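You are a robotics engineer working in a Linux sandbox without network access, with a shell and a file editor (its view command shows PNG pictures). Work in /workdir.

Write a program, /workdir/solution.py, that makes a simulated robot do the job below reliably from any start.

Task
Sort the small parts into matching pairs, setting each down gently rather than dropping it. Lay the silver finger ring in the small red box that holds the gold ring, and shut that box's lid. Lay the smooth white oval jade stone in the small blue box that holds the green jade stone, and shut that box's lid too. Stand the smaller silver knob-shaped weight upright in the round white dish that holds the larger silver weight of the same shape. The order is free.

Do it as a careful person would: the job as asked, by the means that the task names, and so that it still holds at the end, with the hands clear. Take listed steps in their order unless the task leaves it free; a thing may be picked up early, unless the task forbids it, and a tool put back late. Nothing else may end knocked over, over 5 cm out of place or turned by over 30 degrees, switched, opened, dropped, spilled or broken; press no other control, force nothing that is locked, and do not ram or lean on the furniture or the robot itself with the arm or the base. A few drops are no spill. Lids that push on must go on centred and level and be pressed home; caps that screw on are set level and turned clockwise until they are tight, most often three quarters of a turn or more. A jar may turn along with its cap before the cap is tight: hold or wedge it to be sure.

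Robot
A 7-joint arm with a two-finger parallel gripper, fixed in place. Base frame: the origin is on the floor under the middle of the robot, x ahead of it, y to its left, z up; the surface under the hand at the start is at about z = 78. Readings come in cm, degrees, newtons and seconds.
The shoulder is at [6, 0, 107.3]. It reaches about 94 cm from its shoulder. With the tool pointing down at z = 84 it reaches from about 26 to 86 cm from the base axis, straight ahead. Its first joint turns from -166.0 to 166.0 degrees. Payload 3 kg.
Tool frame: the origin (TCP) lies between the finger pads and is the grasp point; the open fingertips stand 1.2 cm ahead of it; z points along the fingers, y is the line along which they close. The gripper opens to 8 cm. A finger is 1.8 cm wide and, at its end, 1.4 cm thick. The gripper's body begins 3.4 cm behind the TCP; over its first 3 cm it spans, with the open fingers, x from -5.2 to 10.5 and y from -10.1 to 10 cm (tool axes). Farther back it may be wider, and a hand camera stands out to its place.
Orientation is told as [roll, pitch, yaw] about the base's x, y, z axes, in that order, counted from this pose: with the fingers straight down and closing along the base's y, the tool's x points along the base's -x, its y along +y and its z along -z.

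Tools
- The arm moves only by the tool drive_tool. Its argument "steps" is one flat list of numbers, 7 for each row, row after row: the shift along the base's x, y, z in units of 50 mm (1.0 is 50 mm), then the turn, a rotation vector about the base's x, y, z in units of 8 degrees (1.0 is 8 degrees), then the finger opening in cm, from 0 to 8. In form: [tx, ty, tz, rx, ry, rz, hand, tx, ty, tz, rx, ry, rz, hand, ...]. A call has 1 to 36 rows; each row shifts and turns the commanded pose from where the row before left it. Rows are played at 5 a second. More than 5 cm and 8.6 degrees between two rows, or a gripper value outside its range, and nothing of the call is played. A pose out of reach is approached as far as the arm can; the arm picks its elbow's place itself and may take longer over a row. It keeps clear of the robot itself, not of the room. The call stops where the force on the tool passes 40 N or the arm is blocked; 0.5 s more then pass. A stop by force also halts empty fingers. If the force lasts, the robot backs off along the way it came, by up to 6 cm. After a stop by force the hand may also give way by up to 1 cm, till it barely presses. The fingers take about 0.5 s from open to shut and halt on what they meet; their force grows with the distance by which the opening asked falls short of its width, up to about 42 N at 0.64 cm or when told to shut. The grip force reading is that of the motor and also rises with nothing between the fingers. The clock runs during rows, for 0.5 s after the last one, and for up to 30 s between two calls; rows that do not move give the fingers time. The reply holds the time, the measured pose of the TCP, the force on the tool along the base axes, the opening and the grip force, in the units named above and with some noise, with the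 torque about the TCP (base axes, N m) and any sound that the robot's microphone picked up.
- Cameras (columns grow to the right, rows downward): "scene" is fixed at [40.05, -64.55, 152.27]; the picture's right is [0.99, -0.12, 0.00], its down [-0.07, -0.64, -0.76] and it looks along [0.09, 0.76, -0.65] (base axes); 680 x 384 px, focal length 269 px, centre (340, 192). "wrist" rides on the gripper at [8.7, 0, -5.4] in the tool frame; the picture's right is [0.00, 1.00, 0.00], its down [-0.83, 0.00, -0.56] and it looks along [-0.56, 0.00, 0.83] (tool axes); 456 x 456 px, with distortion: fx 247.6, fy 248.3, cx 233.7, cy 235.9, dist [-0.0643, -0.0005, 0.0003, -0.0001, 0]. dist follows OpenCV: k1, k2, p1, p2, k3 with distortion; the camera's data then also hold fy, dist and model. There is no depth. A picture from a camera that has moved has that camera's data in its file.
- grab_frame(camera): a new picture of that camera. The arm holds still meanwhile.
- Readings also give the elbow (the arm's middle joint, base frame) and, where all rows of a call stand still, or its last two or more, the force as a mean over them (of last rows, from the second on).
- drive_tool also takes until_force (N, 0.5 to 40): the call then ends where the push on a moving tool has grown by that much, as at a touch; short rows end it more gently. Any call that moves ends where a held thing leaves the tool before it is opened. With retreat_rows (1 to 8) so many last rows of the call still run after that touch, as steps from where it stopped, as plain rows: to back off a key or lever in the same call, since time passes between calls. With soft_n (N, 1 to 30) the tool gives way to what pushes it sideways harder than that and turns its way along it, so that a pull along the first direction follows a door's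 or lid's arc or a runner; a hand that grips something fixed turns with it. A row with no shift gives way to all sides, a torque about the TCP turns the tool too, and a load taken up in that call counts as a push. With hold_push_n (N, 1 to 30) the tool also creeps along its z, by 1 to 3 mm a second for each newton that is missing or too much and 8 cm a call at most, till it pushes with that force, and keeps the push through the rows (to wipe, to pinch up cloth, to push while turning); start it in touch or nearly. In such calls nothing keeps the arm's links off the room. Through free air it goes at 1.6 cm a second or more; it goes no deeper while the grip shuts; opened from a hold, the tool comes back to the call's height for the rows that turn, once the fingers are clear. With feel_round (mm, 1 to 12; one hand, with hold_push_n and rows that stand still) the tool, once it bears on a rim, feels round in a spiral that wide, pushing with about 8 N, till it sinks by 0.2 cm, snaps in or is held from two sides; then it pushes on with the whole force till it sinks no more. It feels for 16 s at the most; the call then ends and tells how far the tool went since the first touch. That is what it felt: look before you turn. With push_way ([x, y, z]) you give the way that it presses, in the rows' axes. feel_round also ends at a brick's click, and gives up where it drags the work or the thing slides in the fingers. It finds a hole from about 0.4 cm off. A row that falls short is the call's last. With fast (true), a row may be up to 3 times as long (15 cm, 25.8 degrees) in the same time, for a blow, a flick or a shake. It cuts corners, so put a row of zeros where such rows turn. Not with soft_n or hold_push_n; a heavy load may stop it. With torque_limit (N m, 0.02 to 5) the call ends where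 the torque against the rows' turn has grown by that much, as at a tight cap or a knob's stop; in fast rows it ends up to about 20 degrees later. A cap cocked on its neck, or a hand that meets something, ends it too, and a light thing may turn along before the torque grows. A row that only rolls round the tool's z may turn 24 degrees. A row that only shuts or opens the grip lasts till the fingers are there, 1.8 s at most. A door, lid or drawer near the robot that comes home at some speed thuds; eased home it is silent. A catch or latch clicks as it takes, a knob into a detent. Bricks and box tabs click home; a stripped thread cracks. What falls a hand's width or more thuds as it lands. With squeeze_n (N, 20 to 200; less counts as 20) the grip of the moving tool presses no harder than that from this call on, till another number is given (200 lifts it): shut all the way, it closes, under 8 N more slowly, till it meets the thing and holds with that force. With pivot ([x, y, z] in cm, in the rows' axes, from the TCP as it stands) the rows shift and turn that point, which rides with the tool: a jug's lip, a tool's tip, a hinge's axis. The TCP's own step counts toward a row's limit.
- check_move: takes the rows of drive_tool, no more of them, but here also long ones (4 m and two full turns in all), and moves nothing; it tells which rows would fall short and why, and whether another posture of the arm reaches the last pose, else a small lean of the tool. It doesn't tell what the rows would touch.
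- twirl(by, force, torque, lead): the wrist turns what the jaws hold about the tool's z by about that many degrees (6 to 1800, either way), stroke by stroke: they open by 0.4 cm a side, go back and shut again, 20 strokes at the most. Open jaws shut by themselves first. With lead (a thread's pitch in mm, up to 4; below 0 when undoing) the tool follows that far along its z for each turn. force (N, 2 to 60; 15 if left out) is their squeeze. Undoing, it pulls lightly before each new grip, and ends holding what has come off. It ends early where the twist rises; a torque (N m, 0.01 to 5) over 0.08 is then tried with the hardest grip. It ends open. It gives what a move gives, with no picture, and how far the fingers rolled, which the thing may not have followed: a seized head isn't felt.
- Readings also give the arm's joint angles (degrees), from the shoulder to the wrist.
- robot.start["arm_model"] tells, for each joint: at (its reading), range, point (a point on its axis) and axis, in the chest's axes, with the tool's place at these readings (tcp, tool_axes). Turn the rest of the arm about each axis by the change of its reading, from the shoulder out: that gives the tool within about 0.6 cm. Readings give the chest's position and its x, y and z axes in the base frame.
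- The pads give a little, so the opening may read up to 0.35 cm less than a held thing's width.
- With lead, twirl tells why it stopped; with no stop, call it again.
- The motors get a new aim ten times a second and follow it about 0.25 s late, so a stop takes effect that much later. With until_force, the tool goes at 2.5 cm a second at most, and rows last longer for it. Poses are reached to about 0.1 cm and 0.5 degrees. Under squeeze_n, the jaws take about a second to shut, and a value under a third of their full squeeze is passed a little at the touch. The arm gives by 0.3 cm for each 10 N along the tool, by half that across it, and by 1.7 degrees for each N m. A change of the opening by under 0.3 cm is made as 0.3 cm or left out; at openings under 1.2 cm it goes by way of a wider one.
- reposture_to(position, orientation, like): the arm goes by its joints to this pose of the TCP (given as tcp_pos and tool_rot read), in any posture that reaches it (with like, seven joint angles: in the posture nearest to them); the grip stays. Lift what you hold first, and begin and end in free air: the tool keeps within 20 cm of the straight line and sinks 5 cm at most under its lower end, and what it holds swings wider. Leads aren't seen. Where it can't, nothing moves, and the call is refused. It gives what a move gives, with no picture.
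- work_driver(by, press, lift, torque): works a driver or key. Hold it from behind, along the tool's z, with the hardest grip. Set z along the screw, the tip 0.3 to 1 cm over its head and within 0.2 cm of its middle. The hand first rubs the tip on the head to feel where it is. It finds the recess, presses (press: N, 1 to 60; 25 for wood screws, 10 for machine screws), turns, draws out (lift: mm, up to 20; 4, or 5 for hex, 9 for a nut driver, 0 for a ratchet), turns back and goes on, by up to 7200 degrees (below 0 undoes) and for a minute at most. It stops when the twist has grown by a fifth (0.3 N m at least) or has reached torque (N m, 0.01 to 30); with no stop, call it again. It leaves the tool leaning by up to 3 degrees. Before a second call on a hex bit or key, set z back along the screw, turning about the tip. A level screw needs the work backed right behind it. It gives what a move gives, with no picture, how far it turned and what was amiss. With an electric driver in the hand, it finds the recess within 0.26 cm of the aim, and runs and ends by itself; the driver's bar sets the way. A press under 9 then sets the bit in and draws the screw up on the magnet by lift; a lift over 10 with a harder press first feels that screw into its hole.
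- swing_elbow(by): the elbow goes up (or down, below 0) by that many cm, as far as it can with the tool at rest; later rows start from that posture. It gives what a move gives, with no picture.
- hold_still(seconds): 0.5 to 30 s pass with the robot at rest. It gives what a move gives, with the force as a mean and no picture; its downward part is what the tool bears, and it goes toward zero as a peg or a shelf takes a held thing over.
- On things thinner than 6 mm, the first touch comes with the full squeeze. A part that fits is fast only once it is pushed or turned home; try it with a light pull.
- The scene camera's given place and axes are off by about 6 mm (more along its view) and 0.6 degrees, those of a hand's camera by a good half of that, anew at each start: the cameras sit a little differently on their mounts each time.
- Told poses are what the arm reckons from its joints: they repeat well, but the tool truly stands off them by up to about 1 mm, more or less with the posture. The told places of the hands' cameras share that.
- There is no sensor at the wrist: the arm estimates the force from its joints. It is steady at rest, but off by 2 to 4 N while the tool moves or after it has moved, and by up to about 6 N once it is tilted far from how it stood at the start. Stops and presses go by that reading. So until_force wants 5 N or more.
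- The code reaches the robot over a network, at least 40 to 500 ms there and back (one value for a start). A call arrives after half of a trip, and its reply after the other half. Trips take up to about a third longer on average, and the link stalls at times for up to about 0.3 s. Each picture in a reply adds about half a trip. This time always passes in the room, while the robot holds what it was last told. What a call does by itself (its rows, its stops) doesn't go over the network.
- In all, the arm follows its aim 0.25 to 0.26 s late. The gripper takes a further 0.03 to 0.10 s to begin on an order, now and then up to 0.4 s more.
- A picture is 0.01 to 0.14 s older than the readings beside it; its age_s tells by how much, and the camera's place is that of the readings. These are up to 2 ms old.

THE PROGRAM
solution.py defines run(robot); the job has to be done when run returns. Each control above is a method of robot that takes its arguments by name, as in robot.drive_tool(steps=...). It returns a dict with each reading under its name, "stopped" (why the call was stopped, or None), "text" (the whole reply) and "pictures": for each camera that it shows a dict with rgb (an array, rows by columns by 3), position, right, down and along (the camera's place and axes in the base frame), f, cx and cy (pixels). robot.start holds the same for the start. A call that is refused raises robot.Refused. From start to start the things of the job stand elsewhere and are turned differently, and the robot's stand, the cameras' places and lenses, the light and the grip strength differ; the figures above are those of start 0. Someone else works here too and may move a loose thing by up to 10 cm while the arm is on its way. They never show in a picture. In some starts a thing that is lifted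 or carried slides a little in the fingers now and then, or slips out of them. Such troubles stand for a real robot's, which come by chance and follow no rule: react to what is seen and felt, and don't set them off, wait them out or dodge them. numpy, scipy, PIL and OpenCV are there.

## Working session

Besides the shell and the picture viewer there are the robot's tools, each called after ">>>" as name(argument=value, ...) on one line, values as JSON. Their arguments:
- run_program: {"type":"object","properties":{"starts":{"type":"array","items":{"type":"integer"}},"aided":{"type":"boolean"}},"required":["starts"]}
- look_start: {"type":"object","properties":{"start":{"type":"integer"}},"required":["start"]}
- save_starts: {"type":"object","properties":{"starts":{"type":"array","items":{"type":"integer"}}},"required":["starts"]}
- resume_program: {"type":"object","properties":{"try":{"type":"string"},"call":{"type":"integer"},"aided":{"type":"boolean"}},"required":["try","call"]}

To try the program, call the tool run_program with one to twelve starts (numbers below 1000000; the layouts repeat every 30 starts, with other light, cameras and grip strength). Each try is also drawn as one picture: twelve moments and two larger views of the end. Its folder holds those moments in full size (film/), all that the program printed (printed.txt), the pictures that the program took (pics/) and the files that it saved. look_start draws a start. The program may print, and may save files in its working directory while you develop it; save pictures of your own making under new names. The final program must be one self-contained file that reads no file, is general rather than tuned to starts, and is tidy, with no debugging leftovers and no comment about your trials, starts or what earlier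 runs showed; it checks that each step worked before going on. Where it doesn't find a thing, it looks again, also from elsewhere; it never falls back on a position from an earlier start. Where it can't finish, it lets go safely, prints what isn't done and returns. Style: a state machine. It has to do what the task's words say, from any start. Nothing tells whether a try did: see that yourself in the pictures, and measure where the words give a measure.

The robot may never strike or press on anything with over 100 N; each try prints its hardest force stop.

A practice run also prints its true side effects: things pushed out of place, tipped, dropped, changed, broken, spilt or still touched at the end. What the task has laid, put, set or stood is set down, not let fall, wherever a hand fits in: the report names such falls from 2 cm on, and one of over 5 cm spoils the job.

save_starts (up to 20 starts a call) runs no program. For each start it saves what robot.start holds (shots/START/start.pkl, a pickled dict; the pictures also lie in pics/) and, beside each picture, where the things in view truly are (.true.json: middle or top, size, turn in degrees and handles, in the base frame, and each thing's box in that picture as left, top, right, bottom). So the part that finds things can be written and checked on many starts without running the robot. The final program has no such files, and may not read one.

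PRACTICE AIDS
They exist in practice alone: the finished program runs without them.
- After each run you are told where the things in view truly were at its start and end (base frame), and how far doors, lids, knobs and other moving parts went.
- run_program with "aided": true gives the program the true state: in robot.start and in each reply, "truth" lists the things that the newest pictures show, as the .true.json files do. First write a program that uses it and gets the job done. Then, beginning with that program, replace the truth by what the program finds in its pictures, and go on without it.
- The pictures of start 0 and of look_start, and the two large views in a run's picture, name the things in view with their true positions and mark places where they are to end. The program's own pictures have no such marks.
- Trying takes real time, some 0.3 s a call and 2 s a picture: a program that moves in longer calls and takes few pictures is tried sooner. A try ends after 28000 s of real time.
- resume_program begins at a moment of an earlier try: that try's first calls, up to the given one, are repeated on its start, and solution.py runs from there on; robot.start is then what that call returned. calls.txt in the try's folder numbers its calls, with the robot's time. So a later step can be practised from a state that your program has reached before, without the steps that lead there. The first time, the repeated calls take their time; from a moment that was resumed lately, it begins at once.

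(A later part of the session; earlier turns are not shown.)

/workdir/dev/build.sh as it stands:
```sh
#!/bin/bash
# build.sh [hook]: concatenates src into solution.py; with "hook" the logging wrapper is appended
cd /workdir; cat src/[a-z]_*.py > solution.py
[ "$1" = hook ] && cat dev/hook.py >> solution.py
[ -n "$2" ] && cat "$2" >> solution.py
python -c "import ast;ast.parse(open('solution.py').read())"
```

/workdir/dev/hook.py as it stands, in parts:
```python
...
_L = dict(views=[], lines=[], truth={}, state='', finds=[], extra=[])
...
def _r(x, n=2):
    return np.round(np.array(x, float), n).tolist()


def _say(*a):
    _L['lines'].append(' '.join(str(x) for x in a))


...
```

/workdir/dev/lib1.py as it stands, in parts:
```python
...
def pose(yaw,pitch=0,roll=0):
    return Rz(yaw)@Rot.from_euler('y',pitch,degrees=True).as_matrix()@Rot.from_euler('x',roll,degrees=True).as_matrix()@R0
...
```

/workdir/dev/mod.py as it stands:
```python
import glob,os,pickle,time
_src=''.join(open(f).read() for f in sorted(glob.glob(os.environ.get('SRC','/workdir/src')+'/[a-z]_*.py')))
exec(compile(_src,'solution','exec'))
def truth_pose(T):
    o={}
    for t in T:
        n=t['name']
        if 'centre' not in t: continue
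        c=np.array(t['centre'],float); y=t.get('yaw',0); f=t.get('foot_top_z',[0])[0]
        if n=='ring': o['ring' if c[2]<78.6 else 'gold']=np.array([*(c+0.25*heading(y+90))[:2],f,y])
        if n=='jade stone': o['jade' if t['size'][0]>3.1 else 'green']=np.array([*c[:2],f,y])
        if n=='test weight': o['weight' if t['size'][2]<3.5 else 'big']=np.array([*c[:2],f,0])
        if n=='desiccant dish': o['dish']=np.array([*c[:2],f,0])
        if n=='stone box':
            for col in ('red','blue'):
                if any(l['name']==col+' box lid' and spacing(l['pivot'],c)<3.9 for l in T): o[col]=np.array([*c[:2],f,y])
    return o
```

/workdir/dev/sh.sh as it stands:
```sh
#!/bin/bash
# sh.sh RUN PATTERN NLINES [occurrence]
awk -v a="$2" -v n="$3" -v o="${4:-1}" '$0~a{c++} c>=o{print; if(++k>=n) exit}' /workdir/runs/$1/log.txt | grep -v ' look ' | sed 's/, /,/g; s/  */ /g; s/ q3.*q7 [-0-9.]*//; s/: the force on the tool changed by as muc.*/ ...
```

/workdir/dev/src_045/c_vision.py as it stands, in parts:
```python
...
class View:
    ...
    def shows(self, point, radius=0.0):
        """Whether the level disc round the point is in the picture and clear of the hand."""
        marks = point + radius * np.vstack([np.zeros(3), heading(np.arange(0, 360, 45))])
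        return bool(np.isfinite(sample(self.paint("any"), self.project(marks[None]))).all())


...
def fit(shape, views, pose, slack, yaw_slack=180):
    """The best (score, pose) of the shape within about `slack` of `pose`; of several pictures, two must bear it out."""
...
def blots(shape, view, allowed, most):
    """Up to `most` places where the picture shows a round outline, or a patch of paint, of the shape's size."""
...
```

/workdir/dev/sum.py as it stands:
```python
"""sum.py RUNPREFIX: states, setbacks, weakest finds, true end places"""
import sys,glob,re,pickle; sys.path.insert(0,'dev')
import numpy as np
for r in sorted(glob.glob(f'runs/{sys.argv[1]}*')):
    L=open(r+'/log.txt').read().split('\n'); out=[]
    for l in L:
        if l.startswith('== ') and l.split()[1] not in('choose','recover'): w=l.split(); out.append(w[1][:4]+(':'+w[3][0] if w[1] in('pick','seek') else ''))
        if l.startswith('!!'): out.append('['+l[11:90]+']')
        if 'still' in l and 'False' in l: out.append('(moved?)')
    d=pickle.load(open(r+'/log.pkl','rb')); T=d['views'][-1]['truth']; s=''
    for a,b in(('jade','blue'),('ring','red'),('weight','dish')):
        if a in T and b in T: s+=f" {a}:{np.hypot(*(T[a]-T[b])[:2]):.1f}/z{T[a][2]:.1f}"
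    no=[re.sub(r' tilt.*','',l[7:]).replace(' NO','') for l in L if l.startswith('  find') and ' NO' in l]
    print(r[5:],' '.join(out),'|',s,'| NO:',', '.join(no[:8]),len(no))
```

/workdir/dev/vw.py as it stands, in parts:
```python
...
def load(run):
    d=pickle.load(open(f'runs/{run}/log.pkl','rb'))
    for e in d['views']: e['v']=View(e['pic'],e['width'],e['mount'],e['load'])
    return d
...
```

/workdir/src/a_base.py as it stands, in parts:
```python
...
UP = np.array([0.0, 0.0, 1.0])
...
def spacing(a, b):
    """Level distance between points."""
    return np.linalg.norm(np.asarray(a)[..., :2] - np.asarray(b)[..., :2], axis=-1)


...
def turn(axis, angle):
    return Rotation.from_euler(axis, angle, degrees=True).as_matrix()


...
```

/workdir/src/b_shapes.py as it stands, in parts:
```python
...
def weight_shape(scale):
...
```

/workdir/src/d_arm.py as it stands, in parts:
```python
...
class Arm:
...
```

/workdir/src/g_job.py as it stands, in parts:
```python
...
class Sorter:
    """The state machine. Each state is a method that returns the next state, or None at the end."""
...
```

```bash
cd /workdir && python dev/sum.py 048; grep -l leant runs/048*/log.txt; grep -h "leant" runs/048*/log.txt | cut -c1-300 | head
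```

```text
048_start2472 surv reac slid reac pick:j plac veri shut reac pick:w plac veri reac pick:r plac veri shut fini |  jade:1.4/z78.2 ring:1.4/z78.2 weight:1.3/z78.4 | NO:  0
048_start2474 surv reac pick:r plac veri shut reac slid reac pick:j plac veri shut reac (moved?) [reach the small weight is gone] seek:w reac (moved?) pick:w plac park reac pick:w plac park reac (moved?) (moved?) pick:w plac park reac pick:w plac park reac pick:w [pick the fingers met something beside the small weight] reac pick:w plac veri fini |  jade:1.0/z78.2 ring:1.4/z78.2 weight:1.2/z78.4 | NO: small weight 0.01, small weight 0.04, small weight 0.06, small weight 0.06, small weight 0.01, small weight 0.11, small weight 0.03, small weight 0.02 15
048_start2479 surv reac slid reac pick:j plac veri shut reac pick:r plac veri shut [shut the lid of the red box is not home] shut reac pick:w plac veri fini |  jade:1.2/z78.2 ring:1.8/z78.3 weight:1.4/z78.4 | NO: silver ring 0.09 1
048_start2480 surv reac slid reac pick:j plac veri shut reac pick:w [pick stopped in row 5: the held thing left the tool; the commanded pose is now ] reac pick:r plac veri shut reac (moved?) (moved?) (moved?) (moved?) pick:w plac park reac pick:w [pick the small weight has slipped out] reac pick:w plac park reac pick:w plac veri fini |  jade:1.8/z78.4 ring:0.7/z78.2 weight:1.4/z78.4 | NO: small weight 0.03, large weight 0.16 2
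048_start2481 surv reac pick:r plac veri shut reac slid reac pick:j plac veri shut reac pick:w plac veri fini |  jade:0.8/z78.2 ring:1.7/z78.2 weight:1.8/z78.4 | NO: white jade 0.21 1
048_start2487 surv reac slid reac pick:j plac veri shut reac pick:w plac veri reac pick:r plac veri shut fini |  jade:1.3/z78.2 ring:1.2/z78.1 weight:1.1/z78.4 | NO:  0
```

View /workdir/runs/048_start2474/film.png

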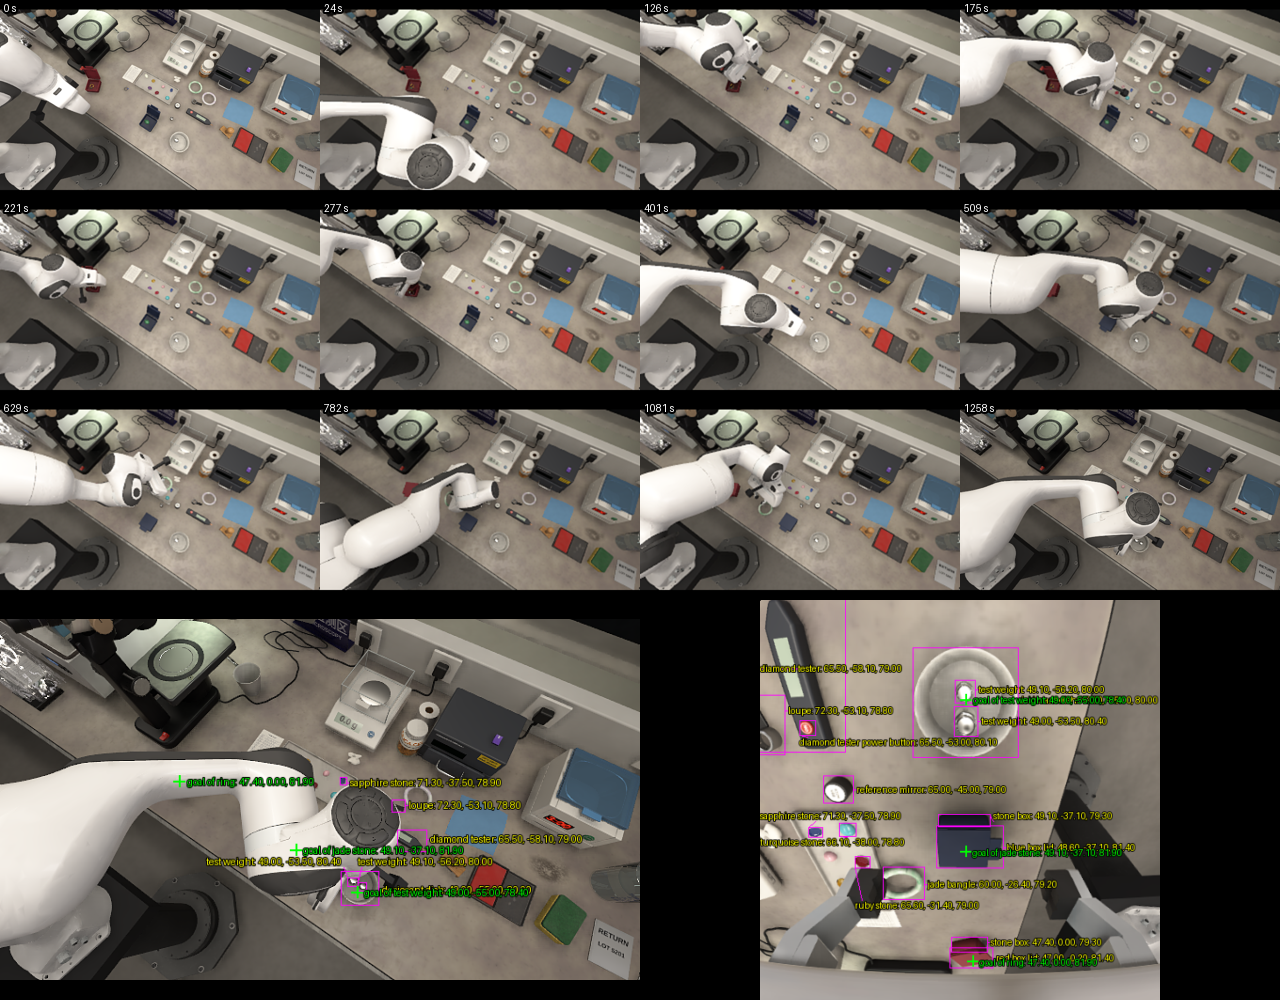

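```bash
cd /workdir && grep -n "==\|find\|still\|lying\|!!\|plan" runs/048_start2474/log.txt | awk '/reach small weight/{f=1} f' | cut -c1-170 | head -90
```

```text
259:== reach small weight cpu 158
260:  plan 0.66 [57.31, -46.09, 80.43, 10.0, 0.0] 3.6
263:  find small weight OK 0.46 tilt 0 [57.38, -46.14, 78.0, 0.0] next - err [0.18, -0.14, 0.0, 0.0]
264:  plan 0.6 [57.38, -46.14, 80.43, 10.0, 0.0] 3.6
269:  still small weight False 0.01 [0.89, 0.1]
270:  plan 0.6 [57.38, -46.14, 80.43, 10.0, 0.0] 3.6
275:  find small weight NO 0.01 tilt 0 [57.52, -45.64, 78.0, 0.0] next - err [-2.88, -7.94, 0.0, 0.0]
283:  find small weight NO 0.04 tilt 0 [64.85, -45.73, 78.0, 0.0] next 0.01 err [4.45, -8.03, 0.0, 0.0]
289:  find small weight NO 0.06 tilt 0 [60.46, -38.15, 78.0, 0.0] next 0.05 err [0.06, -0.45, 0.0, 0.0]
293:  find small weight NO 0.06 tilt 0 [70.49, -50.35, 78.0, 0.0] next 0.05 err [10.09, -12.65, 0.0, 0.0]
294:!! SETBACK reach the small weight is gone
295:== recover small weight cpu 202
296:== choose small weight cpu 202
297:== seek small weight cpu 202
310:  find large weight OK 0.23 tilt 0 [49.31, -53.61, 78.4, 0.0] next - err [0.31, -0.11, 0.0, 0.0]
316:  find small weight OK 0.2 tilt 90 [81.76, -44.14, 78.0, -30.94] next 0.03 err [21.36, -6.44, 0.0, -30.94]
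317:  find small weight OK 0.21 tilt 90 [82.14, -44.38, 78.0, -36.56] next - err [21.74, -6.68, 0.0, -36.56]
318:== choose small weight cpu 229
319:== reach small weight cpu 233
320:  plan 50.67 [81.85, -44.43, 79.58, 158.44, -35.0] 3.2
327:  find small weight OK 0.15 tilt 90 [82.1, -45.62, 78.0, -21.56] next - err [21.7, -7.92, 0.0, -21.56]
328:  plan 44.23 [81.87, -45.53, 79.58, 158.44, -35.0] 3.5
333:  still small weight False 0.09 [0.77, -0.42]
334:  plan 44.27 [81.87, -45.53, 79.58, 158.44, -35.0] 3.5
339:  find small weight OK 0.13 tilt 90 [82.54, -45.8, 78.0, -21.56] next - err [22.14, -8.1, 0.0, -21.56]
340:  plan 45.61 [82.33, -45.72, 79.58, 158.44, -40.0] 3.5
344:  still small weight True 0.08 [0.22, -0.21]
345:== pick small weight cpu 239
352:== place small weight cpu 239
353:== park small weight cpu 239
373:  find small weight NO 0.01 tilt 0 [63.11, -18.13, 78.0, 0.0] next 0.01 err [2.71, 19.57, 0.0, 0.0]
379:  find small weight OK 0.13 tilt 90 [54.01, -23.06, 78.0, 34.69] next 0.01 err [-6.39, 14.64, 0.0, 34.69]
380:  find small weight OK 0.2 tilt 90 [54.01, -23.07, 78.0, 34.69] next - err [-6.39, 14.63, 0.0, 34.69]
381:== choose small weight cpu 253
382:== reach small weight cpu 256
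383:  plan 12.73 [54.18, -22.95, 79.56, 34.69, -45.0] 3.5
389:  find small weight NO 0.11 tilt 90 [54.81, -23.16, 78.0, 48.75] next - err [-5.59, 14.54, 0.0, 48.75]
398:  find small weight NO 0.03 tilt 0 [59.37, -35.05, 78.0, 0.0] next 0.01 err [-1.03, 2.65, 0.0, 0.0]
406:  find small weight OK 0.13 tilt 90 [53.2, -18.15, 78.0, 150.0] next 0.13 err [-7.2, 19.55, 0.0, 150.0]
407:  find small weight OK 0.19 tilt 90 [53.19, -18.15, 78.0, 150.0] next - err [-7.21, 19.55, 0.0, 150.0]
408:  plan 11.79 [52.99, -18.04, 79.52, -30.0, 20.0] 3.5
416:  find small weight OK 0.16 tilt 90 [53.81, -19.4, 78.0, 117.19] next - err [-6.59, 18.3, 0.0, 117.19]
417:  plan 11.23 [53.71, -19.2, 79.52, -62.81, 20.0] 3.5
423:  still small weight True 0.12 [0.52, 0.04]
424:== pick small weight cpu 281
431:== place small weight cpu 281
432:== park small weight cpu 281
450:  find small weight NO 0.02 tilt 0 [70.21, -16.59, 78.0, 0.0] next 0.01 err [9.81, 21.11, 0.0, 0.0]
454:  find small weight OK 0.13 tilt 90 [51.99, -15.65, 78.0, 34.69] next 0.03 err [-8.41, 22.05, 0.0, 34.69]
455:  find small weight OK 0.19 tilt 90 [51.96, -15.66, 78.0, 34.69] next - err [-8.44, 22.04, 0.0, 34.69]
456:== choose small weight cpu 297
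457:== reach small weight cpu 300
458:  plan 13.34 [52.22, -15.66, 79.56, 34.69, -45.0] 3.5
464:  find small weight NO 0.1 tilt 90 [52.99, -15.24, 78.0, 18.75] next - err [-7.41, 22.46, 0.0, 18.75]
473:  find small weight NO 0.02 tilt 0 [54.74, -20.54, 78.0, 0.0] next 0.01 err [-5.66, 17.16, 0.0, 0.0]
481:  find small weight OK 0.13 tilt 90 [55.63, -19.6, 78.0, -99.38] next 0.01 err [-4.77, 18.1, 0.0, -99.38]
482:  find small weight OK 0.21 tilt 90 [55.62, -19.61, 78.0, -100.31] next - err [-4.78, 18.09, 0.0, -100.31]
483:  plan 13.4 [55.58, -19.82, 79.56, -100.31, -45.0] 3.5
487:  find small weight NO 0.12 tilt 90 [56.19, -19.21, 78.0, -86.25] next - err [-4.21, 18.49, 0.0, -86.25]
496:  find small weight NO 0.02 tilt 0 [62.74, -17.57, 78.4, 0.0] next 0.01 err [2.34, 20.13, 0.4, 0.0]
501:  find small weight OK 0.13 tilt 90 [54.48, -16.51, 78.0, 135.0] next 0.02 err [-5.92, 21.19, 0.0, 135.0]
502:  find small weight OK 0.13 tilt 90 [55.54, -16.48, 78.0, 124.69] next - err [-4.86, 21.22, 0.0, 124.69]
503:  plan 12.78 [55.42, -16.3, 79.56, 124.69, -45.0] 3.5
507:  find small weight NO 0.12 tilt 90 [54.55, -15.49, 78.0, 142.5] next - err [-5.85, 22.21, 0.0, 142.5]
517:  find small weight NO 0.01 tilt 0 [53.19, -17.74, 78.0, 0.0] next 0.01 err [-7.21, 19.96, 0.0, 0.0]
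521:  find small weight OK 0.15 tilt 90 [55.62, -19.59, 78.0, -100.31] next 0.13 err [-4.78, 18.11, 0.0, -100.31]
522:  find small weight OK 0.22 tilt 90 [55.62, -19.58, 78.0, -100.31] next - err [-4.78, 18.12, 0.0, -100.31]
523:  plan 13.33 [55.58, -19.79, 79.56, -100.31, -45.0] 3.5
527:  find small weight OK 0.19 tilt 90 [55.67, -19.71, 78.0, -100.31] next - err [-4.73, 17.99, 0.0, -100.31]
528:  plan 13.41 [55.63, -19.92, 79.56, -100.31, -45.0] 3.5
534:  still small weight False 0.07 [0.54, 0.57]
535:  plan 13.41 [55.63, -19.92, 79.56, -100.31, -45.0] 3.5
541:  find small weight OK 0.14 tilt 90 [55.66, -20.92, 78.0, -122.81] next - err [-4.74, 16.78, 0.0, -122.81]
542:  plan 32.02 [55.66, -20.92, 79.28, -122.81, 0.0] 3.5
547:  still small weight False 0.12 [-0.93, 0.2]
548:  plan 32.06 [55.66, -20.92, 79.28, -122.81, 0.0] 3.5
554:  find small weight OK 0.13 tilt 90 [54.78, -20.82, 78.0, -136.88] next - err [-5.62, 16.88, 0.0, -136.88]
555:  plan 12.94 [54.61, -20.98, 79.52, 43.12, 20.0] 3.5
562:  still small weight True 0.08 [0.01, 0.16]
563:== pick small weight cpu 369
570:== place small weight cpu 369
571:== park small weight cpu 369
588:  find small weight OK 0.15 tilt 90 [48.82, -18.84, 78.0, 13.12] next 0.01 err [-11.58, 18.86, 0.0, 13.12]
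589:  find small weight OK 0.22 tilt 90 [48.83, -18.85, 78.0, 13.12] next - err [-11.57, 18.85, 0.0, 13.12]
590:== choose small weight cpu 374
591:== reach small weight cpu 376
592:  plan 12.73 [49.04, -18.8, 79.56, 13.12, -45.0] 3.5
598:  find small weight OK 0.12 tilt 90 [50.19, -19.09, 78.0, -11.25] next - err [-10.21, 18.61, 0.0, -11.25]
599:  plan 12.41 [50.4, -19.13, 79.56, -11.25, -45.0] 3.5
605:  still small weight True 0.08 [-0.14, -0.71]
```

```bash
cd /workdir && sed -n '259,352p' runs/048_start2474/log.txt | grep -v "plan " | sed 's/, /,/g; s/  */ /g; s/ q3.*q7 [-0-9.]*//' | cut -c1-140 | awk 'NR<40 || NR>78'; cat dev/vw.py; grep -n "look" runs/048_start2474/log.txt | awk -F: '$1>259 && $1<320' | tr '\n' ' '
```

```text
== reach small weight cpu 158
 #184 t450 call 4 [57.28,-46.16,92.95] [-0.1,0.2,9.8] F [-0.2,0.4,1.3] w 7.97 0.1 
 #185 look 42
 find small weight OK 0.46 tilt 0 [57.38,-46.14,78.0,0.0] next - err [0.18,-0.14,0.0,0.0]
 #186 t456 call 1 [57.33,-46.2,92.98] [-0.2,0.2,9.7] F [-0.5,0.8,1.1] w 7.97 0.1 
 #187 t458 call 2 [57.39,-46.17,93.0] [-0.2,0.2,9.7] F [-0.4,1.0,1.2] w 3.53 0.2 
 #188 t462 call 16 8 [57.4,-46.15,85.52] [0.0,-0.1,10.1] F [-1.8,1.6,1.8] w 3.53 0.0 
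 #189 look 43
 still small weight False 0.01 [0.89,0.1]
 #190 t468 call 3 [57.37,-46.13,87.5] [0.0,-0.1,10.1] F [0.6,0.8,1.6] w 3.53 0.0 
 #191 t470 call 3 [57.35,-46.18,93.11] [0.0,-0.1,10.1] F [0.1,0.5,1.0] w 3.53 0.0 
 #192 t471 call 1 [57.34,-46.17,93.06] [0.0,-0.1,10.1] F [0.1,0.6,1.2] w 3.53 0.0 
 #193 look 44
 find small weight NO 0.01 tilt 0 [57.52,-45.64,78.0,0.0] next - err [-2.88,-7.94,0.0,0.0]
 #194 t473 call 2 [57.37,-46.17,93.02] [0.0,-0.1,10.1] F [0.0,0.0,1.8] w 8.0 0.0 
 #195 t474 call 2 [62.83,-44.66,92.98] [0.1,-0.1,15.0] F [-0.2,1.9,0.3] w 8.0 0.1 
 #196 look 45
 #197 t476 call 1 [62.85,-44.66,92.97] [0.1,-0.2,14.9] F [0.1,2.0,0.4] w 8.0 0.0 
 #198 t478 call 9 [59.56,-44.87,92.99] [0.1,0.2,74.9] F [1.1,2.1,1.3] w 8.0 0.0 
 #199 t481 call 9 [56.21,-44.98,93.0] [0.2,0.1,135.1] F [0.4,1.9,1.2] w 8.0 0.1 
 #200 look 46
 find small weight NO 0.04 tilt 0 [64.85,-45.73,78.0,0.0] next 0.01 err [4.45,-8.03,0.0,0.0]
 #201 t490 call 12 [56.43,-45.9,92.98] [-0.1,-0.1,54.9] F [-0.1,1.1,1.1] w 8.0 0.1 
 #202 t493 call 12 [56.7,-46.84,92.99] [0.0,0.1,-25.0] F [-0.4,1.2,0.8] w 8.0 0.1 
 #203 t496 call 12 [56.91,-47.79,92.94] [0.0,0.3,-105.1] F [-0.5,0.3,1.4] w 8.0 0.1 
 #204 t497 call 0 [56.92,-47.78,92.97] [0.0,0.2,-104.8] F [0.7,0.7,0.9] w 8.0 0.0 
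 #205 look 47
 find small weight NO 0.06 tilt 0 [60.46,-38.15,78.0,0.0] next 0.05 err [0.06,-0.45,0.0,0.0]
 #206 t509 call 1 [56.92,-47.79,92.97] [0.0,0.2,-104.8] F [0.4,0.6,1.1] w 8.0 0.1 
 #207 t512 call 9 [54.99,-43.84,93.02] [0.0,-0.2,-45.0] F [0.3,1.4,0.6] w 8.0 0.0 
 #208 look 48
 find small weight NO 0.06 tilt 0 [70.49,-50.35,78.0,0.0] next 0.05 err [10.09,-12.65,0.0,0.0]
!! SETBACK reach the small weight is gone
== recover small weight cpu 202
== choose small weight cpu 202
== seek small weight cpu 202
 #209 t528 call 6 [48.43,-59.34,99.0] [-0.1,14.7,-11.0] F [-0.1,1.2,1.5] w 8.0 0.0 
 #210 look 49
 #211 t531 call 8 [58.64,-49.64,99.06] [-0.3,15.1,-61.1] F [-0.7,-0.1,1.3] w 8.0 0.0 
 still small weight True 0.08 [0.22,-0.21]
== pick small weight cpu 239
 #243 t615 call 4 [82.29,-45.7,81.32] [0.1,40.0,158.4] F [0.0,2.5,1.7] w 3.47 0.1 
 #244 t619 call 18 6 [82.31,-45.76,79.74] [0.0,39.9,158.4] F [1.2,3.3,2.4] w 3.47 0.1 stopped in row 16: the force on the tool changed by as
 #245 t620 call 1 [82.32,-45.76,79.74] [0.1,40.0,158.4] F [0.9,2.7,2.0] w 3.47 0.1 
 #246 t622 call 2 [82.36,-45.7,79.8] [0.1,40.0,158.4] F [1.4,2.5,1.8] w 1.21 19.2 
 #247 t623 call 3 [82.32,-45.65,81.77] [0.1,40.0,158.4] F [1.1,3.0,0.6] w 1.21 18.3 
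 #248 t625 call 6 [82.32,-45.71,92.99] [0.1,39.9,158.5] F [-0.4,2.5,-0.1] w 1.21 18.1 
== place small weight cpu 239
import sys; sys.path.insert(0,'dev')
from t9 import *
def load(run):
    d=pickle.load(open(f'runs/{run}/log.pkl','rb'))
    for e in d['views']: e['v']=View(e['pic'],e['width'],e['mount'],e['load'])
    return d
def sheet(ims,n=4,name='dev/v1.png'):
    ims=list(ims)
    while len(ims)%n: ims.append(0*ims[0])
    cv2.imwrite(name,np.vstack([np.hstack(ims[i:i+n]) for i in range(0,len(ims),n)]))
def full(e,i,S=0.8):
    v=e['v']; im=v.rgb[:,:,::-1].astype(float); im=np.uint8(255*np.clip(im/np.percentile(im,99.5),0,1)**0.75).copy()
    c,_=cv2.findContours(np.uint8(~v.clear),cv2.RETR_LIST,cv2.CHAIN_APPROX_NONE); cv2.drawContours(im,c,-1,(0,200,0),1)
    im=cv2.resize(im,None,fx=S,fy=S,interpolation=cv2.INTER_AREA); cv2.putText(im,f"{i} {e['state']}",(3,14),0,0.5,(0,255,255)); return im
if __name__=='__main__':
    d=load(sys.argv[1]); idx=[int(a) for a in sys.argv[2:]]
    sheet([full(d['views'][i],i) for i in idx])
262:   #185 look 42 268:   #189 look 43 274:   #193 look 44 278:   #196 look 45 282:   #200 look 46 288:   #205 look 47 292:   #208 look 48 299:   #210 look 49 301:   #212 look 50 303:   #214 look 51 305:   #216 look 52 307:   #218 look 53 309:   #220 look 54 313:   #223 look 55 315:   #225 look 56 
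```

```bash
cd /workdir && python dev/vw.py 048_start2474 44 45 46 47 48 51 55 56
```

```text
(no output)
```

View /workdir/dev/v1.png

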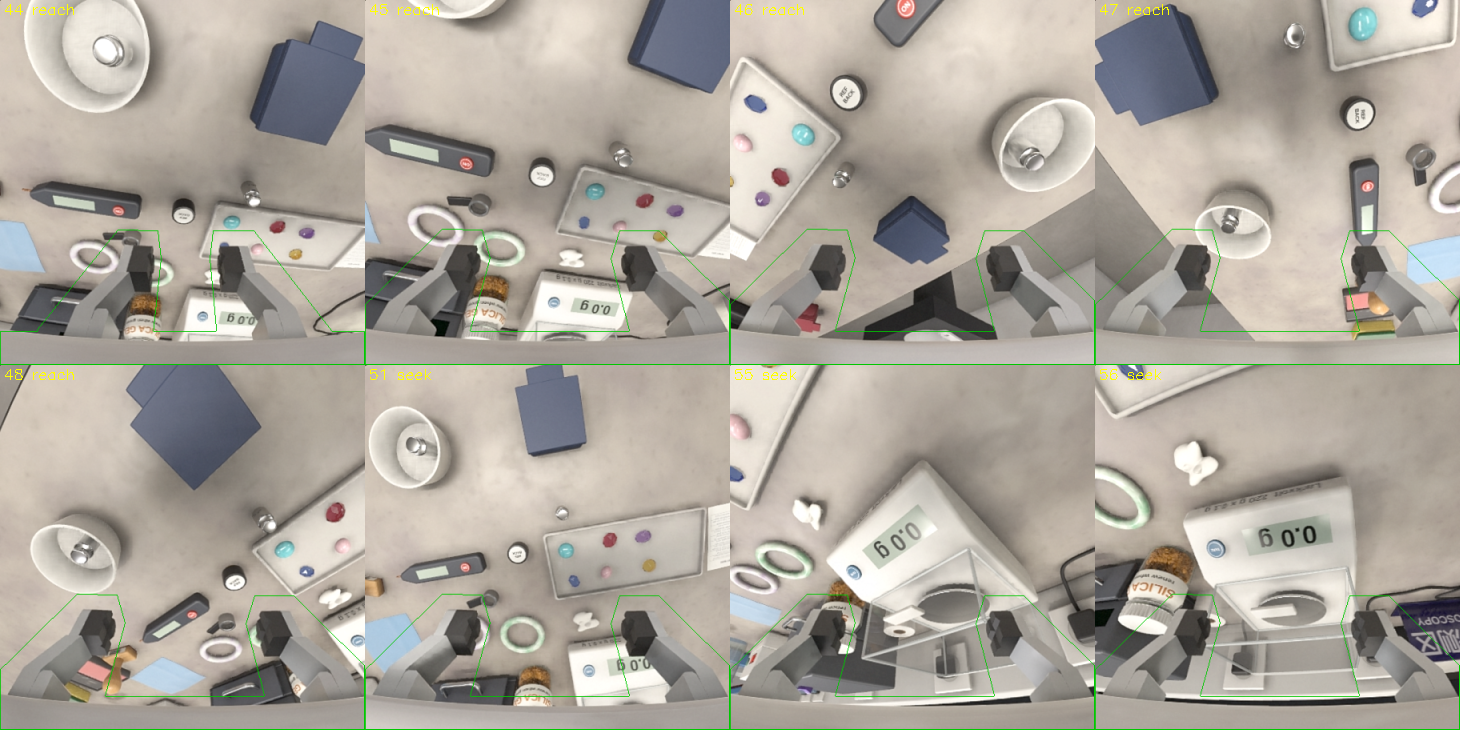

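```bash
cd /workdir && cat dev/t9.py | head -20; cat > dev/t63.py <<'E'
import sys; sys.path.insert(0,'dev')
from vw import *
d=load('048_start2474'); sh=weight_shape(1.0); V=d['views']
tp=V[44]['truth']['weight']; print(tp)
for i in range(44,55):
    v=V[i]['v']
    if not v.shows(tp[:3]+2*UP,1): continue
    r=[]
    for g in ('plain','bench','any'):
        s,p=fit(replace(sh,ground=g),[v],tp,0.6); r.append(f'{g} {s:.2f} {np.round(p-tp,2)[:2]}')
    bl=blots(sh,v,lambda s:spacing(s,V[43]['pose'])<16,14); 
    print(i,'dist %.0f h %.0f'%(spacing(v.origin,tp),v.origin[2]-78),*r,'blot',[(k,round(float(spacing(b,tp)),2)) for k,b in enumerate(bl) if spacing(b,tp)<2.5])
E
python dev/t63.py
```

```text
import sys; sys.path.insert(0,'dev')
from mod import *
SH={'red':box_shape('red',105),'blue':box_shape('blue',105),'dish':dish_shape(),'ring':ring_shape('silver','sapphire'),'weight':weight_shape(1),'jade':jade_shape((3.2,1.9,1.1),'white',0.02),'green':jade_shape((3,2.2,1),'green',0.15),'gold':ring_shape('gold','green'),'big':weight_shape(1.24)}
SH['green'].ground='blue'; SH['gold'].ground='red'; SH['big'].ground='any'
def overlay(v,shapes,c,w,N=400):
    uv=v.project(np.asarray(c,float)); h=max(np.linalg.norm(v.project(c+w*e)-uv) for e in np.eye(3)); S=N/2/h
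    M=np.array([[S,0,N/2-S*uv[0]],[0,S,N/2-S*uv[1]]]); im=cv2.warpAffine(v.rgb[:,:,::-1],M,(N,N),flags=cv2.INTER_CUBIC)
    im=np.uint8(255*np.clip(im/max(np.percentile(im,99),1),0,1)**0.7)
    for sh,p in shapes:
        for so,*_ in sh.solids:
            hull=cv2.convexHull(v.project(placed(so,p)))[:,0]*S+M[:,2]
            cv2.polylines(im,[np.int32(hull*16)],True,(0,255,255),1,cv2.LINE_AA,4)
    return im
if __name__=='__main__':
  ims=[]
  for s,L in ((1,(('box',0,'blue',8),('box',1,'red',8),('box_low',0,'green',4),('box_low',1,'gold',3),('ring_low',0,'ring',2),('weight_low',0,'weight',2.7),('dish_low',0,'dish',6),('jade_low',0,'jade',2.5))),(17,(('front',4,'blue',8),('dish_low',0,'big',3.3),('dish_low',0,'weight',2.7),('top',1,'dish',6)))):
    log,T=pickle.load(open(f'runs/009_start{s}/log.pkl','rb')); tp=truth_pose(T); m=np.load(f'dev/mount009_{s}.npy')
    for nm,i,k,w in L:
        v=[View(p,8,m) for n,p,r in log if n==nm][i]; c=tp[k][:3]+SH[k].level*UP*0.7
        if k in('red','blue'): c=placed([[0,3,4]],tp[k])[0]
[ 60.4 -37.7  78.    0. ]
44 dist 16 h 21 plain 0.24 [ 0.28 -0.08] bench 0.47 [ 0.28 -0.08] any 0.50 [ 0.28 -0.08] blot [(6, 0.68), (9, 1.97)]
45 dist 11 h 21 plain 0.21 [ 0.23 -0.01] bench 0.30 [ 0.24 -0.  ] any 0.30 [ 0.24 -0.  ] blot [(5, 1.57)]
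46 dist 14 h 21 plain 0.29 [0.14 0.11] bench 0.31 [0.14 0.11] any 0.31 [0.14 0.11] blot [(3, 1.96)]
47 dist 2 h 21 plain 0.21 [ 0.14 -0.11] bench 0.22 [ 0.14 -0.11] any 0.22 [ 0.14 -0.11] blot []
48 dist 12 h 21 plain 0.17 [ 0.19 -0.14] bench 0.33 [ 0.21 -0.14] any 0.36 [ 0.21 -0.13] blot [(2, 1.32)]
49 dist 28 h 29 plain 0.13 [ 0.17 -0.22] bench 0.32 [ 0.25 -0.14] any 0.32 [ 0.25 -0.14] blot [(0, 2.48)]
50 dist 8 h 29 plain 0.21 [ 0.19 -0.1 ] bench 0.21 [ 0.09 -0.32] any 0.21 [ 0.09 -0.32] blot [(12, 0.33)]
51 dist 4 h 29 plain 0.24 [ 0.17 -0.11] bench 0.25 [ 0.23 -0.19] any 0.25 [ 0.23 -0.19] blot [(7, 0.33)]
52 dist 14 h 29 plain 0.23 [ 0.09 -0.02] bench 0.31 [ 0.11 -0.05] any 0.31 [ 0.11 -0.05] blot [(4, 1.78)]
53 dist 19 h 29 plain 0.21 [ 0.1  -0.13] bench 0.27 [ 0.11 -0.15] any 0.27 [ 0.11 -0.15] blot [(2, 1.95), (9, 0.35)]
```

```bash
cd /workdir && grep -n "==\|find\|still\|lying\|!!\|plan\|inhand" runs/048_start2480/log.txt | awk '/reach small weight/{f=1} f' | grep -v "ring\|red box\|choose\|recover" | cut -c1-140 | uniq -f1 | head -80; for r in runs/04[5-8]*; do awk -v r=$r '/^== pick small/{p=1} p&&/ w 1\.[0-9]* [12][0-9]\./{match($0,/ w [0-9.]* [0-9.]*/); w=substr($0,RSTART,RLENGTH); print r, $5,$6,$7,$8,$9,$10,w; p=0}' $r/log.txt; done | awk '$4+0<80.2' | cut -c6-100
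```

```text
168:== reach small weight cpu 126
169:  plan 1.16 [75.39, 17.15, 80.43, 60.0, 0.0] 3.6
172:  find small weight OK 0.48 tilt 0 [75.45, 17.19, 78.0, 0.0] next - err [0.05, 0.09, 0.0, 0.0]
173:  plan 1.16 [75.45, 17.19, 80.43, 60.0, 0.0] 3.6
178:  still small weight True 0.38 [-0.17, -0.15]
179:== pick small weight cpu 133
184:!! SETBACK pick stopped in row 5: the held thing left the tool; the commanded pose is now the measured one
192:  lying [67.6, 24.8, 78.9] 45.0 90
197:  find small weight OK 0.23 tilt 90 [67.11, 25.36, 78.0, -43.12] next 0.06 err [-0.49, 0.56, 0.3, -43.12]
198:  find small weight OK 0.35 tilt 90 [67.11, 25.36, 78.0, -43.12] next - err [-0.49, 0.56, 0.3, -43.12]
201:  plan 17.25 [49.14, 37.8, 79.55, 240.44, 25.0] 4.0
206:  lying [67.6, 24.8, 78.9] 45.0 90
208:  plan 17.34 [49.14, 37.74, 79.55, 233.37, 25.0] 4.0
213:  lying [67.6, 24.8, 78.9] 45.0 90
223:  plan 6.92 [45.52, 28.0, 80.88, 102.19, 25.0] 0.0
229:  inhand [0.08, -0.01, -0.03] tilt 0
230:  lying [67.6, 24.8, 78.9] 45.0 90
233:  plan 6.47 [45.39, 28.02, 80.88, 101.25, 25.0] 0.0
237:  inhand [-0.02, -0.06, -0.1] tilt 0
238:  lying [67.6, 24.8, 78.9] 45.0 90
255:  plan 0.05 [43.49, 37.21, 87.9, 116.25, 0.0] 0.0
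258:  lying [67.6, 24.8, 78.9] 45.0 90
260:  plan 0.02 [43.52, 37.21, 87.9, 116.25, 0.0] 0.0
265:  lying [67.6, 24.8, 78.9] 45.0 90
279:== reach small weight cpu 158
280:  plan 33.73 [66.99, 25.47, 79.47, 136.88, -15.0] 3.5
284:  lying [67.6, 24.8, 78.9] 45.0 90
285:  find small weight OK 0.2 tilt 90 [67.62, 25.13, 78.0, -49.69] next - err [0.02, 0.33, 0.3, -49.69]
286:  plan 34.47 [67.6, 25.16, 79.35, -49.69, 5.0] 3.5
294:  lying [67.6, 24.8, 78.9] 45.0 90
295:  still small weight False 0.27 [0.57, -0.85]
296:  plan 34.41 [67.6, 25.16, 79.35, -49.69, 5.0] 3.5
301:  lying [67.6, 24.8, 78.9] 45.0 90
302:  find small weight OK 0.28 tilt 90 [67.71, 24.69, 78.0, -41.25] next - err [0.11, -0.11, 0.3, -41.25]
303:  plan 35.02 [67.64, 24.75, 79.42, 138.75, -10.0] 3.5
310:  lying [67.6, 24.8, 78.9] 45.0 90
311:  still small weight False 0.19 [-0.62, 0.66]
312:  plan 34.49 [67.64, 24.75, 79.42, 138.75, -10.0] 3.5
317:  lying [67.6, 24.8, 78.9] 45.0 90
318:  find small weight OK 0.24 tilt 90 [67.3, 25.0, 78.0, -45.0] next - err [-0.3, 0.2, 0.3, -45.0]
319:  plan 34.5 [67.28, 25.02, 79.35, -45.0, 5.0] 3.5
325:  lying [67.6, 24.8, 78.9] 45.0 90
326:  still small weight False 0.24 [0.81, -0.6]
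327:  plan 34.39 [67.28, 25.02, 79.35, -45.0, 5.0] 3.5
332:  lying [67.6, 24.8, 78.9] 45.0 90
333:  find small weight OK 0.29 tilt 90 [67.64, 24.77, 78.0, -45.94] next - err [0.04, -0.03, 0.3, -45.94]
334:  plan 34.39 [67.61, 24.79, 79.35, -45.94, 5.0] 3.5
338:  lying [67.6, 24.8, 78.9] 45.0 90
339:  still small weight False 0.23 [0.61, -0.49]
340:  plan 34.41 [67.61, 24.79, 79.35, -45.94, 5.0] 3.5
345:  lying [67.6, 24.8, 78.9] 45.0 90
346:  find small weight OK 0.44 tilt 90 [67.54, 24.83, 78.0, -44.06] next - err [-0.06, 0.03, 0.3, -44.06]
347:  plan 34.42 [67.51, 24.86, 79.35, -44.06, 5.0] 3.5
350:== pick small weight cpu 197
357:== place small weight cpu 197
358:== park small weight cpu 197
368:  lying [61.1, 33.6, 78.9] 45.0 90
373:  find small weight OK 0.18 tilt 90 [61.06, 33.55, 78.0, -42.19] next 0.04 err [-0.04, -0.05, 0.4, -42.19]
374:  find small weight OK 0.28 tilt 90 [61.06, 33.56, 78.0, -42.19] next - err [-0.04, -0.04, 0.4, -42.19]
376:== reach small weight cpu 207
377:  plan 11.42 [61.23, 33.41, 79.52, 137.81, 20.0] 3.5
381:  lying [61.1, 33.6, 78.9] 45.0 90
382:  find small weight OK 0.28 tilt 90 [60.44, 34.0, 78.0, -37.5] next - err [-0.66, 0.4, 0.4, -37.5]
383:  plan 12.98 [60.62, 33.86, 79.52, 142.5, 20.0] 3.5
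389:  lying [61.1, 33.6, 78.9] 45.0 90
390:  still small weight True 0.2 [-0.02, 0.66]
391:== pick small weight cpu 214
398:!! SETBACK pick the small weight has slipped out
403:  lying [60.2, 34.5, 78.9] 53.0 90
408:  find small weight OK 0.2 tilt 90 [60.21, 34.52, 78.0, -38.44] next 0.02 err [0.01, 0.02, 0.4, -38.44]
409:  find small weight OK 0.3 tilt 90 [60.22, 34.52, 78.0, -38.44] next - err [0.02, 0.02, 0.4, -38.44]
411:== reach small weight cpu 221
412:  plan 13.26 [60.38, 34.39, 79.56, -38.44, -45.0] 3.5
415:  lying [60.2, 34.5, 78.9] 53.0 90
416:  find small weight OK 0.35 tilt 90 [60.18, 34.43, 78.0, -31.88] next - err [-0.02, -0.07, 0.4, -31.88]
417:  plan 13.51 [60.28, 34.19, 79.56, -31.88, -45.0] 3.5
422:  lying [60.2, 34.5, 78.9] 53.0 90
423:  still small weight True 0.27 [0.07, -0.07]
424:== pick small weight cpu 227
431:== place small weight cpu 227
047_start2439 [59.5, 62.08, 79.55] [0.1, 20.3, 168.5]  w 1.72 19.1
047_start2439 [32.98, 50.14, 79.36] [0.1, 0.3, 166.0]  w 1.72 19.6
047_start2439 [34.06, 49.62, 79.34] [-0.1, -0.1, -15.0]  w 1.68 19.5
047_start2439 [32.96, 50.0, 79.35] [0.2, 0.3, -15.0]  w 1.68 20.3
047_start2439 [32.21, 50.04, 79.27] [0.1, 0.2, 166.6]  w 1.68 19.8
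047_start2439 [32.73, 50.03, 79.33] [-0.3, 0.2, 167.9]  w 1.72 19.2
047_start2439 [33.15, 49.6, 79.34] [-0.2, -0.1, 166.9]  w 1.72 18.5
048_start2474 [82.36, -45.7, 79.8] [0.1, 40.0, 158.4]  w 1.21 19.2
048_start2474 [53.75, -19.18, 79.52] [-0.1, -19.9, -62.6]  w 1.27 20.2
048_start2474 [54.62, -20.99, 79.48] [-0.3, -20.2, 43.4]  w 1.3 19.8
048_start2474 [50.42, -19.18, 79.55] [0.1, 44.8, -11.1]  w 1.18 18.5
048_start2480 [67.42, 24.9, 79.33] [-0.2, -5.3, -44.0]  w 1.71 17.3
048_start2480 [60.58, 33.82, 79.98] [-0.2, -20.1, 142.2]  w 1.71 18.1
048_start2480 [60.18, 34.19, 79.5] [0.1, 45.1, -32.0]  w 1.71 18.6
```

```bash
cd /workdir && W=130 dev/sh.sh 048_start2479 '== shut silver' 42 | grep -v "#.*\(92\.9\|93\.0\)"; cat dev/t59.py
```

```text
== shut silver ring cpu 143
 plan 12.06 [0.16,73.38,88.19,196.88,30.0] 0.0
 find red box OK 0.59 tilt 105 [4.85,65.64,78.0,31.88] err [0.05,-0.06,0.0,-0.12]
 plan 11.64 [0.07,73.32,88.19,196.88,30.0] 0.0
 still red box True 0.37 [-0.02,0.0]
 #162 t392 call 10 6 [0.06,73.3,88.2] [-0.1,-29.9,-163.2] F [-0.3,1.4,3.3] w 0.0 20.6 
 #163 t399 call 36 10 [4.94,65.38,85.23] [-0.2,-30.0,-163.1] F [-0.6,0.4,2.4] w 0.0 20.2 
 #164 t401 call 6 10 [5.27,64.93,83.82] [-0.1,-30.0,-163.1] F [1.3,2.0,3.2] w 0.0 20.6 
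 #165 t405 call 21 14 [5.31,64.97,83.24] [-0.1,-29.9,-163.1] F [0.9,-0.8,4.4] w 0.0 20.1 stopped in row 14
 #166 t408 call 15 22 [5.39,64.92,83.25] [-0.1,-30.2,-162.8] F [0.8,0.1,6.3] w 0.0 20.2 stopped in row 12
 #167 t412 call 15 30 [5.4,65.02,83.24] [-0.1,-30.0,-163.1] F [0.9,1.1,6.6] w 0.0 20.3 stopped in row 15
 #168 t413 call 3 [5.25,64.84,85.14] [-0.2,-30.1,-163.1] F [0.2,0.7,1.0] w 0.0 20.3 
 #170 t416 call 2 [5.22,64.86,92.86] [0.3,-30.2,-163.4] F [1.2,1.7,1.8] w 7.99 0.0 
 find red box OK 0.56 [6.11,63.68,78.0,29.06] next 0.24 err [0.21,-0.22,0.0,0.06]
!! SETBACK shut the lid of the red box is not home
== recover silver ring cpu 145
== choose silver ring cpu 145
== shut silver ring cpu 150
 plan 0.47 [6.67,62.66,84.1,134.06,0.0] 0.0
 find red box OK 0.91 [5.99,63.93,78.0,29.06] err [0.09,0.03,0.0,0.06]
 plan 0.02 [6.56,62.91,84.1,134.06,0.0] 0.0
import sys; B=sys.argv[1:]; sys.argv=['x']
exec(open('/workdir/dev/drop30.py').read())
for n in B[1:]:
    S,j,s=case(int(B[0]),int(n)); out=[]
    for q in range(4):
        p=S.plan_pick(j)
        if p.shift is None: out.append('grasp '+show(p)); break
        out.append(f"SLIDE {show(p)} by {np.round((j.part.pose+[*p.shift,0])-j.part.pose,1)}"); j.part.pose=(j.part.pose+[*p.shift,0])
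    print(n,np.round(j.part.pose),np.round(j.holder.pose),' | '.join(out))
```

```bash
cd /workdir && cat > dev/t64.py <<'E'
import sys,glob,re,ast; import numpy as np
rows=[]
for r in sorted(glob.glob('runs/04[0-9]*')+glob.glob('runs/05*')):
    try: L=open(r+'/log.txt').read()
    except: continue
    for m in re.finditer(r'== shut .*?(?=\n== )',L,re.S):
        t=m.group(0); P=re.findall(r'plan [\d.]+ (\[.*?\])',t); F=re.findall(r'find \w+ box OK [\d.]+ tilt (\d+) (\[.*?\])',t)
        if len(F)<2 or not P or F[-2][0]!='105': continue
        p=ast.literal_eval(P[-1]); a,b=(np.array(ast.literal_eval(f[1])) for f in F[-2:])
        rows.append((p[4],(p[3]-a[3])%360,np.hypot(*(b-a)[:2]),r[5:],'!!' in t))
rows.sort()
import itertools
for lean,g in itertools.groupby(rows,key=lambda r:r[0]):
    print('lean',lean,' '.join(f"a{r[1]:.0f}:{r[2]:.1f}{'!' if r[4] else ''}" for r in g))
E
python dev/t64.py
```

```text
lean 0.0 a75:0.1 a75:0.1 a75:0.1 a75:0.1 a75:0.1 a75:0.1 a75:0.2 a75:0.2 a90:0.0 a90:0.0 a90:0.0 a90:0.0 a90:0.0 a90:0.1 a90:0.1 a90:0.1 a90:0.1 a90:0.1 a90:0.1 a90:0.1 a90:0.1 a90:0.1 a90:0.1 a90:0.1 a90:0.1 a90:0.1 a90:0.1 a90:0.2 a105:0.1 a105:0.1 a105:0.1 a105:0.1 a105:0.1 a105:0.1 a105:0.1 a105:0.2 a105:0.1
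lean 10.0 a60:0.1 a90:0.1 a120:0.0
lean 20.0 a135:2.2
lean 30.0 a165:2.3! a165:2.5
```

```bash
cd /workdir && cat > dev/x10.py <<'E'


# experiment: only shuts the red box, step by step, telling where box and lid truly are
_choose, _feel = Sorter.choose, Arm.feel


def choose(self):
    for job in self.scene.pairings:
        job.inside = True
        job.shut = job.shut or job.holder.name != 'red box'
    return _choose(self)


def _feel_steps(self, *goals, **kw):
    if len(goals) < 8:
        return _feel(self, *goals, **kw)
    for k in range(0, len(goals), 2):
        hit = _feel(self, *goals[k:k + 2], **kw)
        r = self.robot.grab_frame(camera='scene')
        r2 = self.robot.grab_frame(camera='wrist')
        _L['extra'].append((r['pictures']['scene']['rgb'], r2['pictures']['wrist']['rgb']))
        box = _L['sorter'].job.holder
        for t in {str(t): t for t in r['truth'] + r2['truth']}.values():
            if t['name'] == 'red box lid':
                _say('  lid', k, _r((self.pose[:3] - box.pose[:3]) @ turn('z', box.pose[3])), _r((np.array(t['pivot']) - box.pose[:3]) @ turn('z', box.pose[3])), {a: b for a, b in t.items() if a in ('value', 'angle', 'at', 'position', 'q')})
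        if hit:
            return True
    return False


Sorter.choose = choose
if _STEP:
    Arm.feel = _feel_steps
E
python - <<'E'
import pickle
d=pickle.load(open('/workdir/runs/048_start2479/log.pkl','rb'))
for t in d['views'][-1]['raw']:
    if 'lid' in t['name']: print(t)
E
```

```text
{'name': 'red box lid', 'centre': [6.2, 63.5, 81.4], 'handles': [[8.1, 60.1, 81.4]], 'moves': 'turns', 'axis': [-0.87, -0.49, 0.0], 'pivot': [4.2, 67.1, 80.7], 'now': -0.0, 'shut_open': [0.0, 105.0]}
{'name': 'blue box lid', 'centre': [42.1, 53.6, 81.4], 'handles': [[42.1, 49.6, 81.4]], 'moves': 'turns', 'axis': [-1.0, 0.0, 0.0], 'pivot': [42.1, 57.7, 80.7], 'now': -0.0, 'shut_open': [0.0, 105.0]}
```

```bash
cd /workdir && sed -i "s/{a: b for a, b in t.items() if a in ('value', 'angle', 'at', 'position', 'q')}/t['now']/; s/^if _STEP:/if True:/" dev/x10.py && cat >> dev/x10.py <<'E'
_run = run


def run(robot):
    _run(robot)
    _pickle.dump(_L['extra'], open('extra.pkl', 'wb'))
E
dev/build.sh hook dev/x10.py
```

```text
(no output)
```

>>> run_program(starts=[2479], aided=true)

```text
start 2479: the program ran to its end; ended at 213 s after 118 calls; force stops 0; side effects: none; picture: runs/049_start2479/film.png
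truly, at the start (base frame, cm): ring middle [37.7, 60.8, 78.4], turned 80.0 degrees; stone box middle [4.8, 65.7, 79.3], turned 32.0 degrees; red box lid middle [2.0, 70.2, 84.5], turned to 105.0 degrees (shut 0.0, open 105.0); jade stone middle [25.4, 76.3, 78.9], turned 148.0 degrees; stone box middle [42.0, 54.0, 79.3], turned 0.0 degrees; blue box lid middle [42.0, 59.3, 84.5], turned to 105.0 degrees (shut 0.0, open 105.0); test weight middle [37.8, 45.5, 79.6], turned 115.0 degrees; gel dish top [60.0, 54.0, 78.4], turned 0.0 degrees; focus knob middle [-14.8, 63.5, 97.7], turned to -0.8 degrees (shut -90.0, open 180.0); microscope head middle [-16.1, 70.2, 112.2], slid to -0.0 (shut -0.6, open 1.2); microscope lamp switch middle [-7.8, 59.4, 81.5], turned to -12.0 degrees (shut -12.0, open 12.0); ring middle [3.9, 64.9, 78.8], turned 32.0 degrees; gem microscope middle [-13.7, 75.5, 91.1], turned 0.0 degrees; test ticket middle [17.0, 73.5, 78.0], turned 3.0 degrees
truly, at the end (base frame, cm): ring middle [37.7, 60.8, 78.4], turned 80.0 degrees; stone box middle [4.8, 65.8, 79.3], turned 32.0 degrees; red box lid middle [5.1, 65.4, 81.4], turned to -0.0 degrees (shut 0.0, open 105.0); jade stone middle [25.4, 76.3, 78.9], turned 148.0 degrees; stone box middle [42.0, 54.0, 79.3], turned 0.0 degrees; blue box lid middle [42.0, 59.3, 84.5], turned to 105.0 degrees (shut 0.0, open 105.0); test weight middle [37.8, 45.5, 79.6], turned 115.0 degrees; gel dish top [60.0, 54.0, 78.4], turned 0.0 degrees; test ticket middle [17.0, 73.5, 78.0], turned 3.0 degrees; focus knob middle [-14.8, 63.5, 97.7], turned to -0.8 degrees (shut -90.0, open 180.0); gem microscope middle [-13.7, 75.5, 91.1], turned 0.0 degrees; paper cup middle [0.7, 88.8, 81.5], turned 0.0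 degrees; amethyst stone middle [31.5, 70.9, 79.1], turned 7.0 degrees; citrine stone middle [30.7, 75.8, 79.0], turned -165.0 degrees; microscope head middle [-16.1, 70.2, 112.2], slid to -0.0 (shut -0.6, open 1.2); sorting tray middle [34.0, 73.5, 78.6], turned 0.0 degrees
truly, parts that move: red box lid turns from 0 (shut) to 105 (open) degrees: 105 at the start, -0 to 105 on the way, -0 at the end; blue box lid turns from 0 (shut) to 105 (open) degrees: 105 at the start, 105 to 105 on the way, 105 at the end; focus knob turns from -90 (shut) to 180 (open) degrees: -0.8 at the start, -0.8 to -0.8 on the way, -0.8 at the end; microscope head slides from -6 (shut) to 12 (open) mm: -0 at the start, -0 to -0 on the way, -0 at the end; microscope lamp switch turns from -12 (shut) to 12 (open) degrees: -12 at the start, -12 to -12 on the way, -12 at the end; cabinet plus button slides from 0 (shut) to 2 (open) mm: -0 at the start, -0 to -0 on the way, -0 at the end; cabinet minus button slides from 0 (shut) to 2 (open) mm: -0 at the start, -0 to -0 on the way, -0 at the end; cabinet drying button slides from 0 (shut) to 2 (open) mm: -0 at the start, -0 to -0 on the way, -0 at the end
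```

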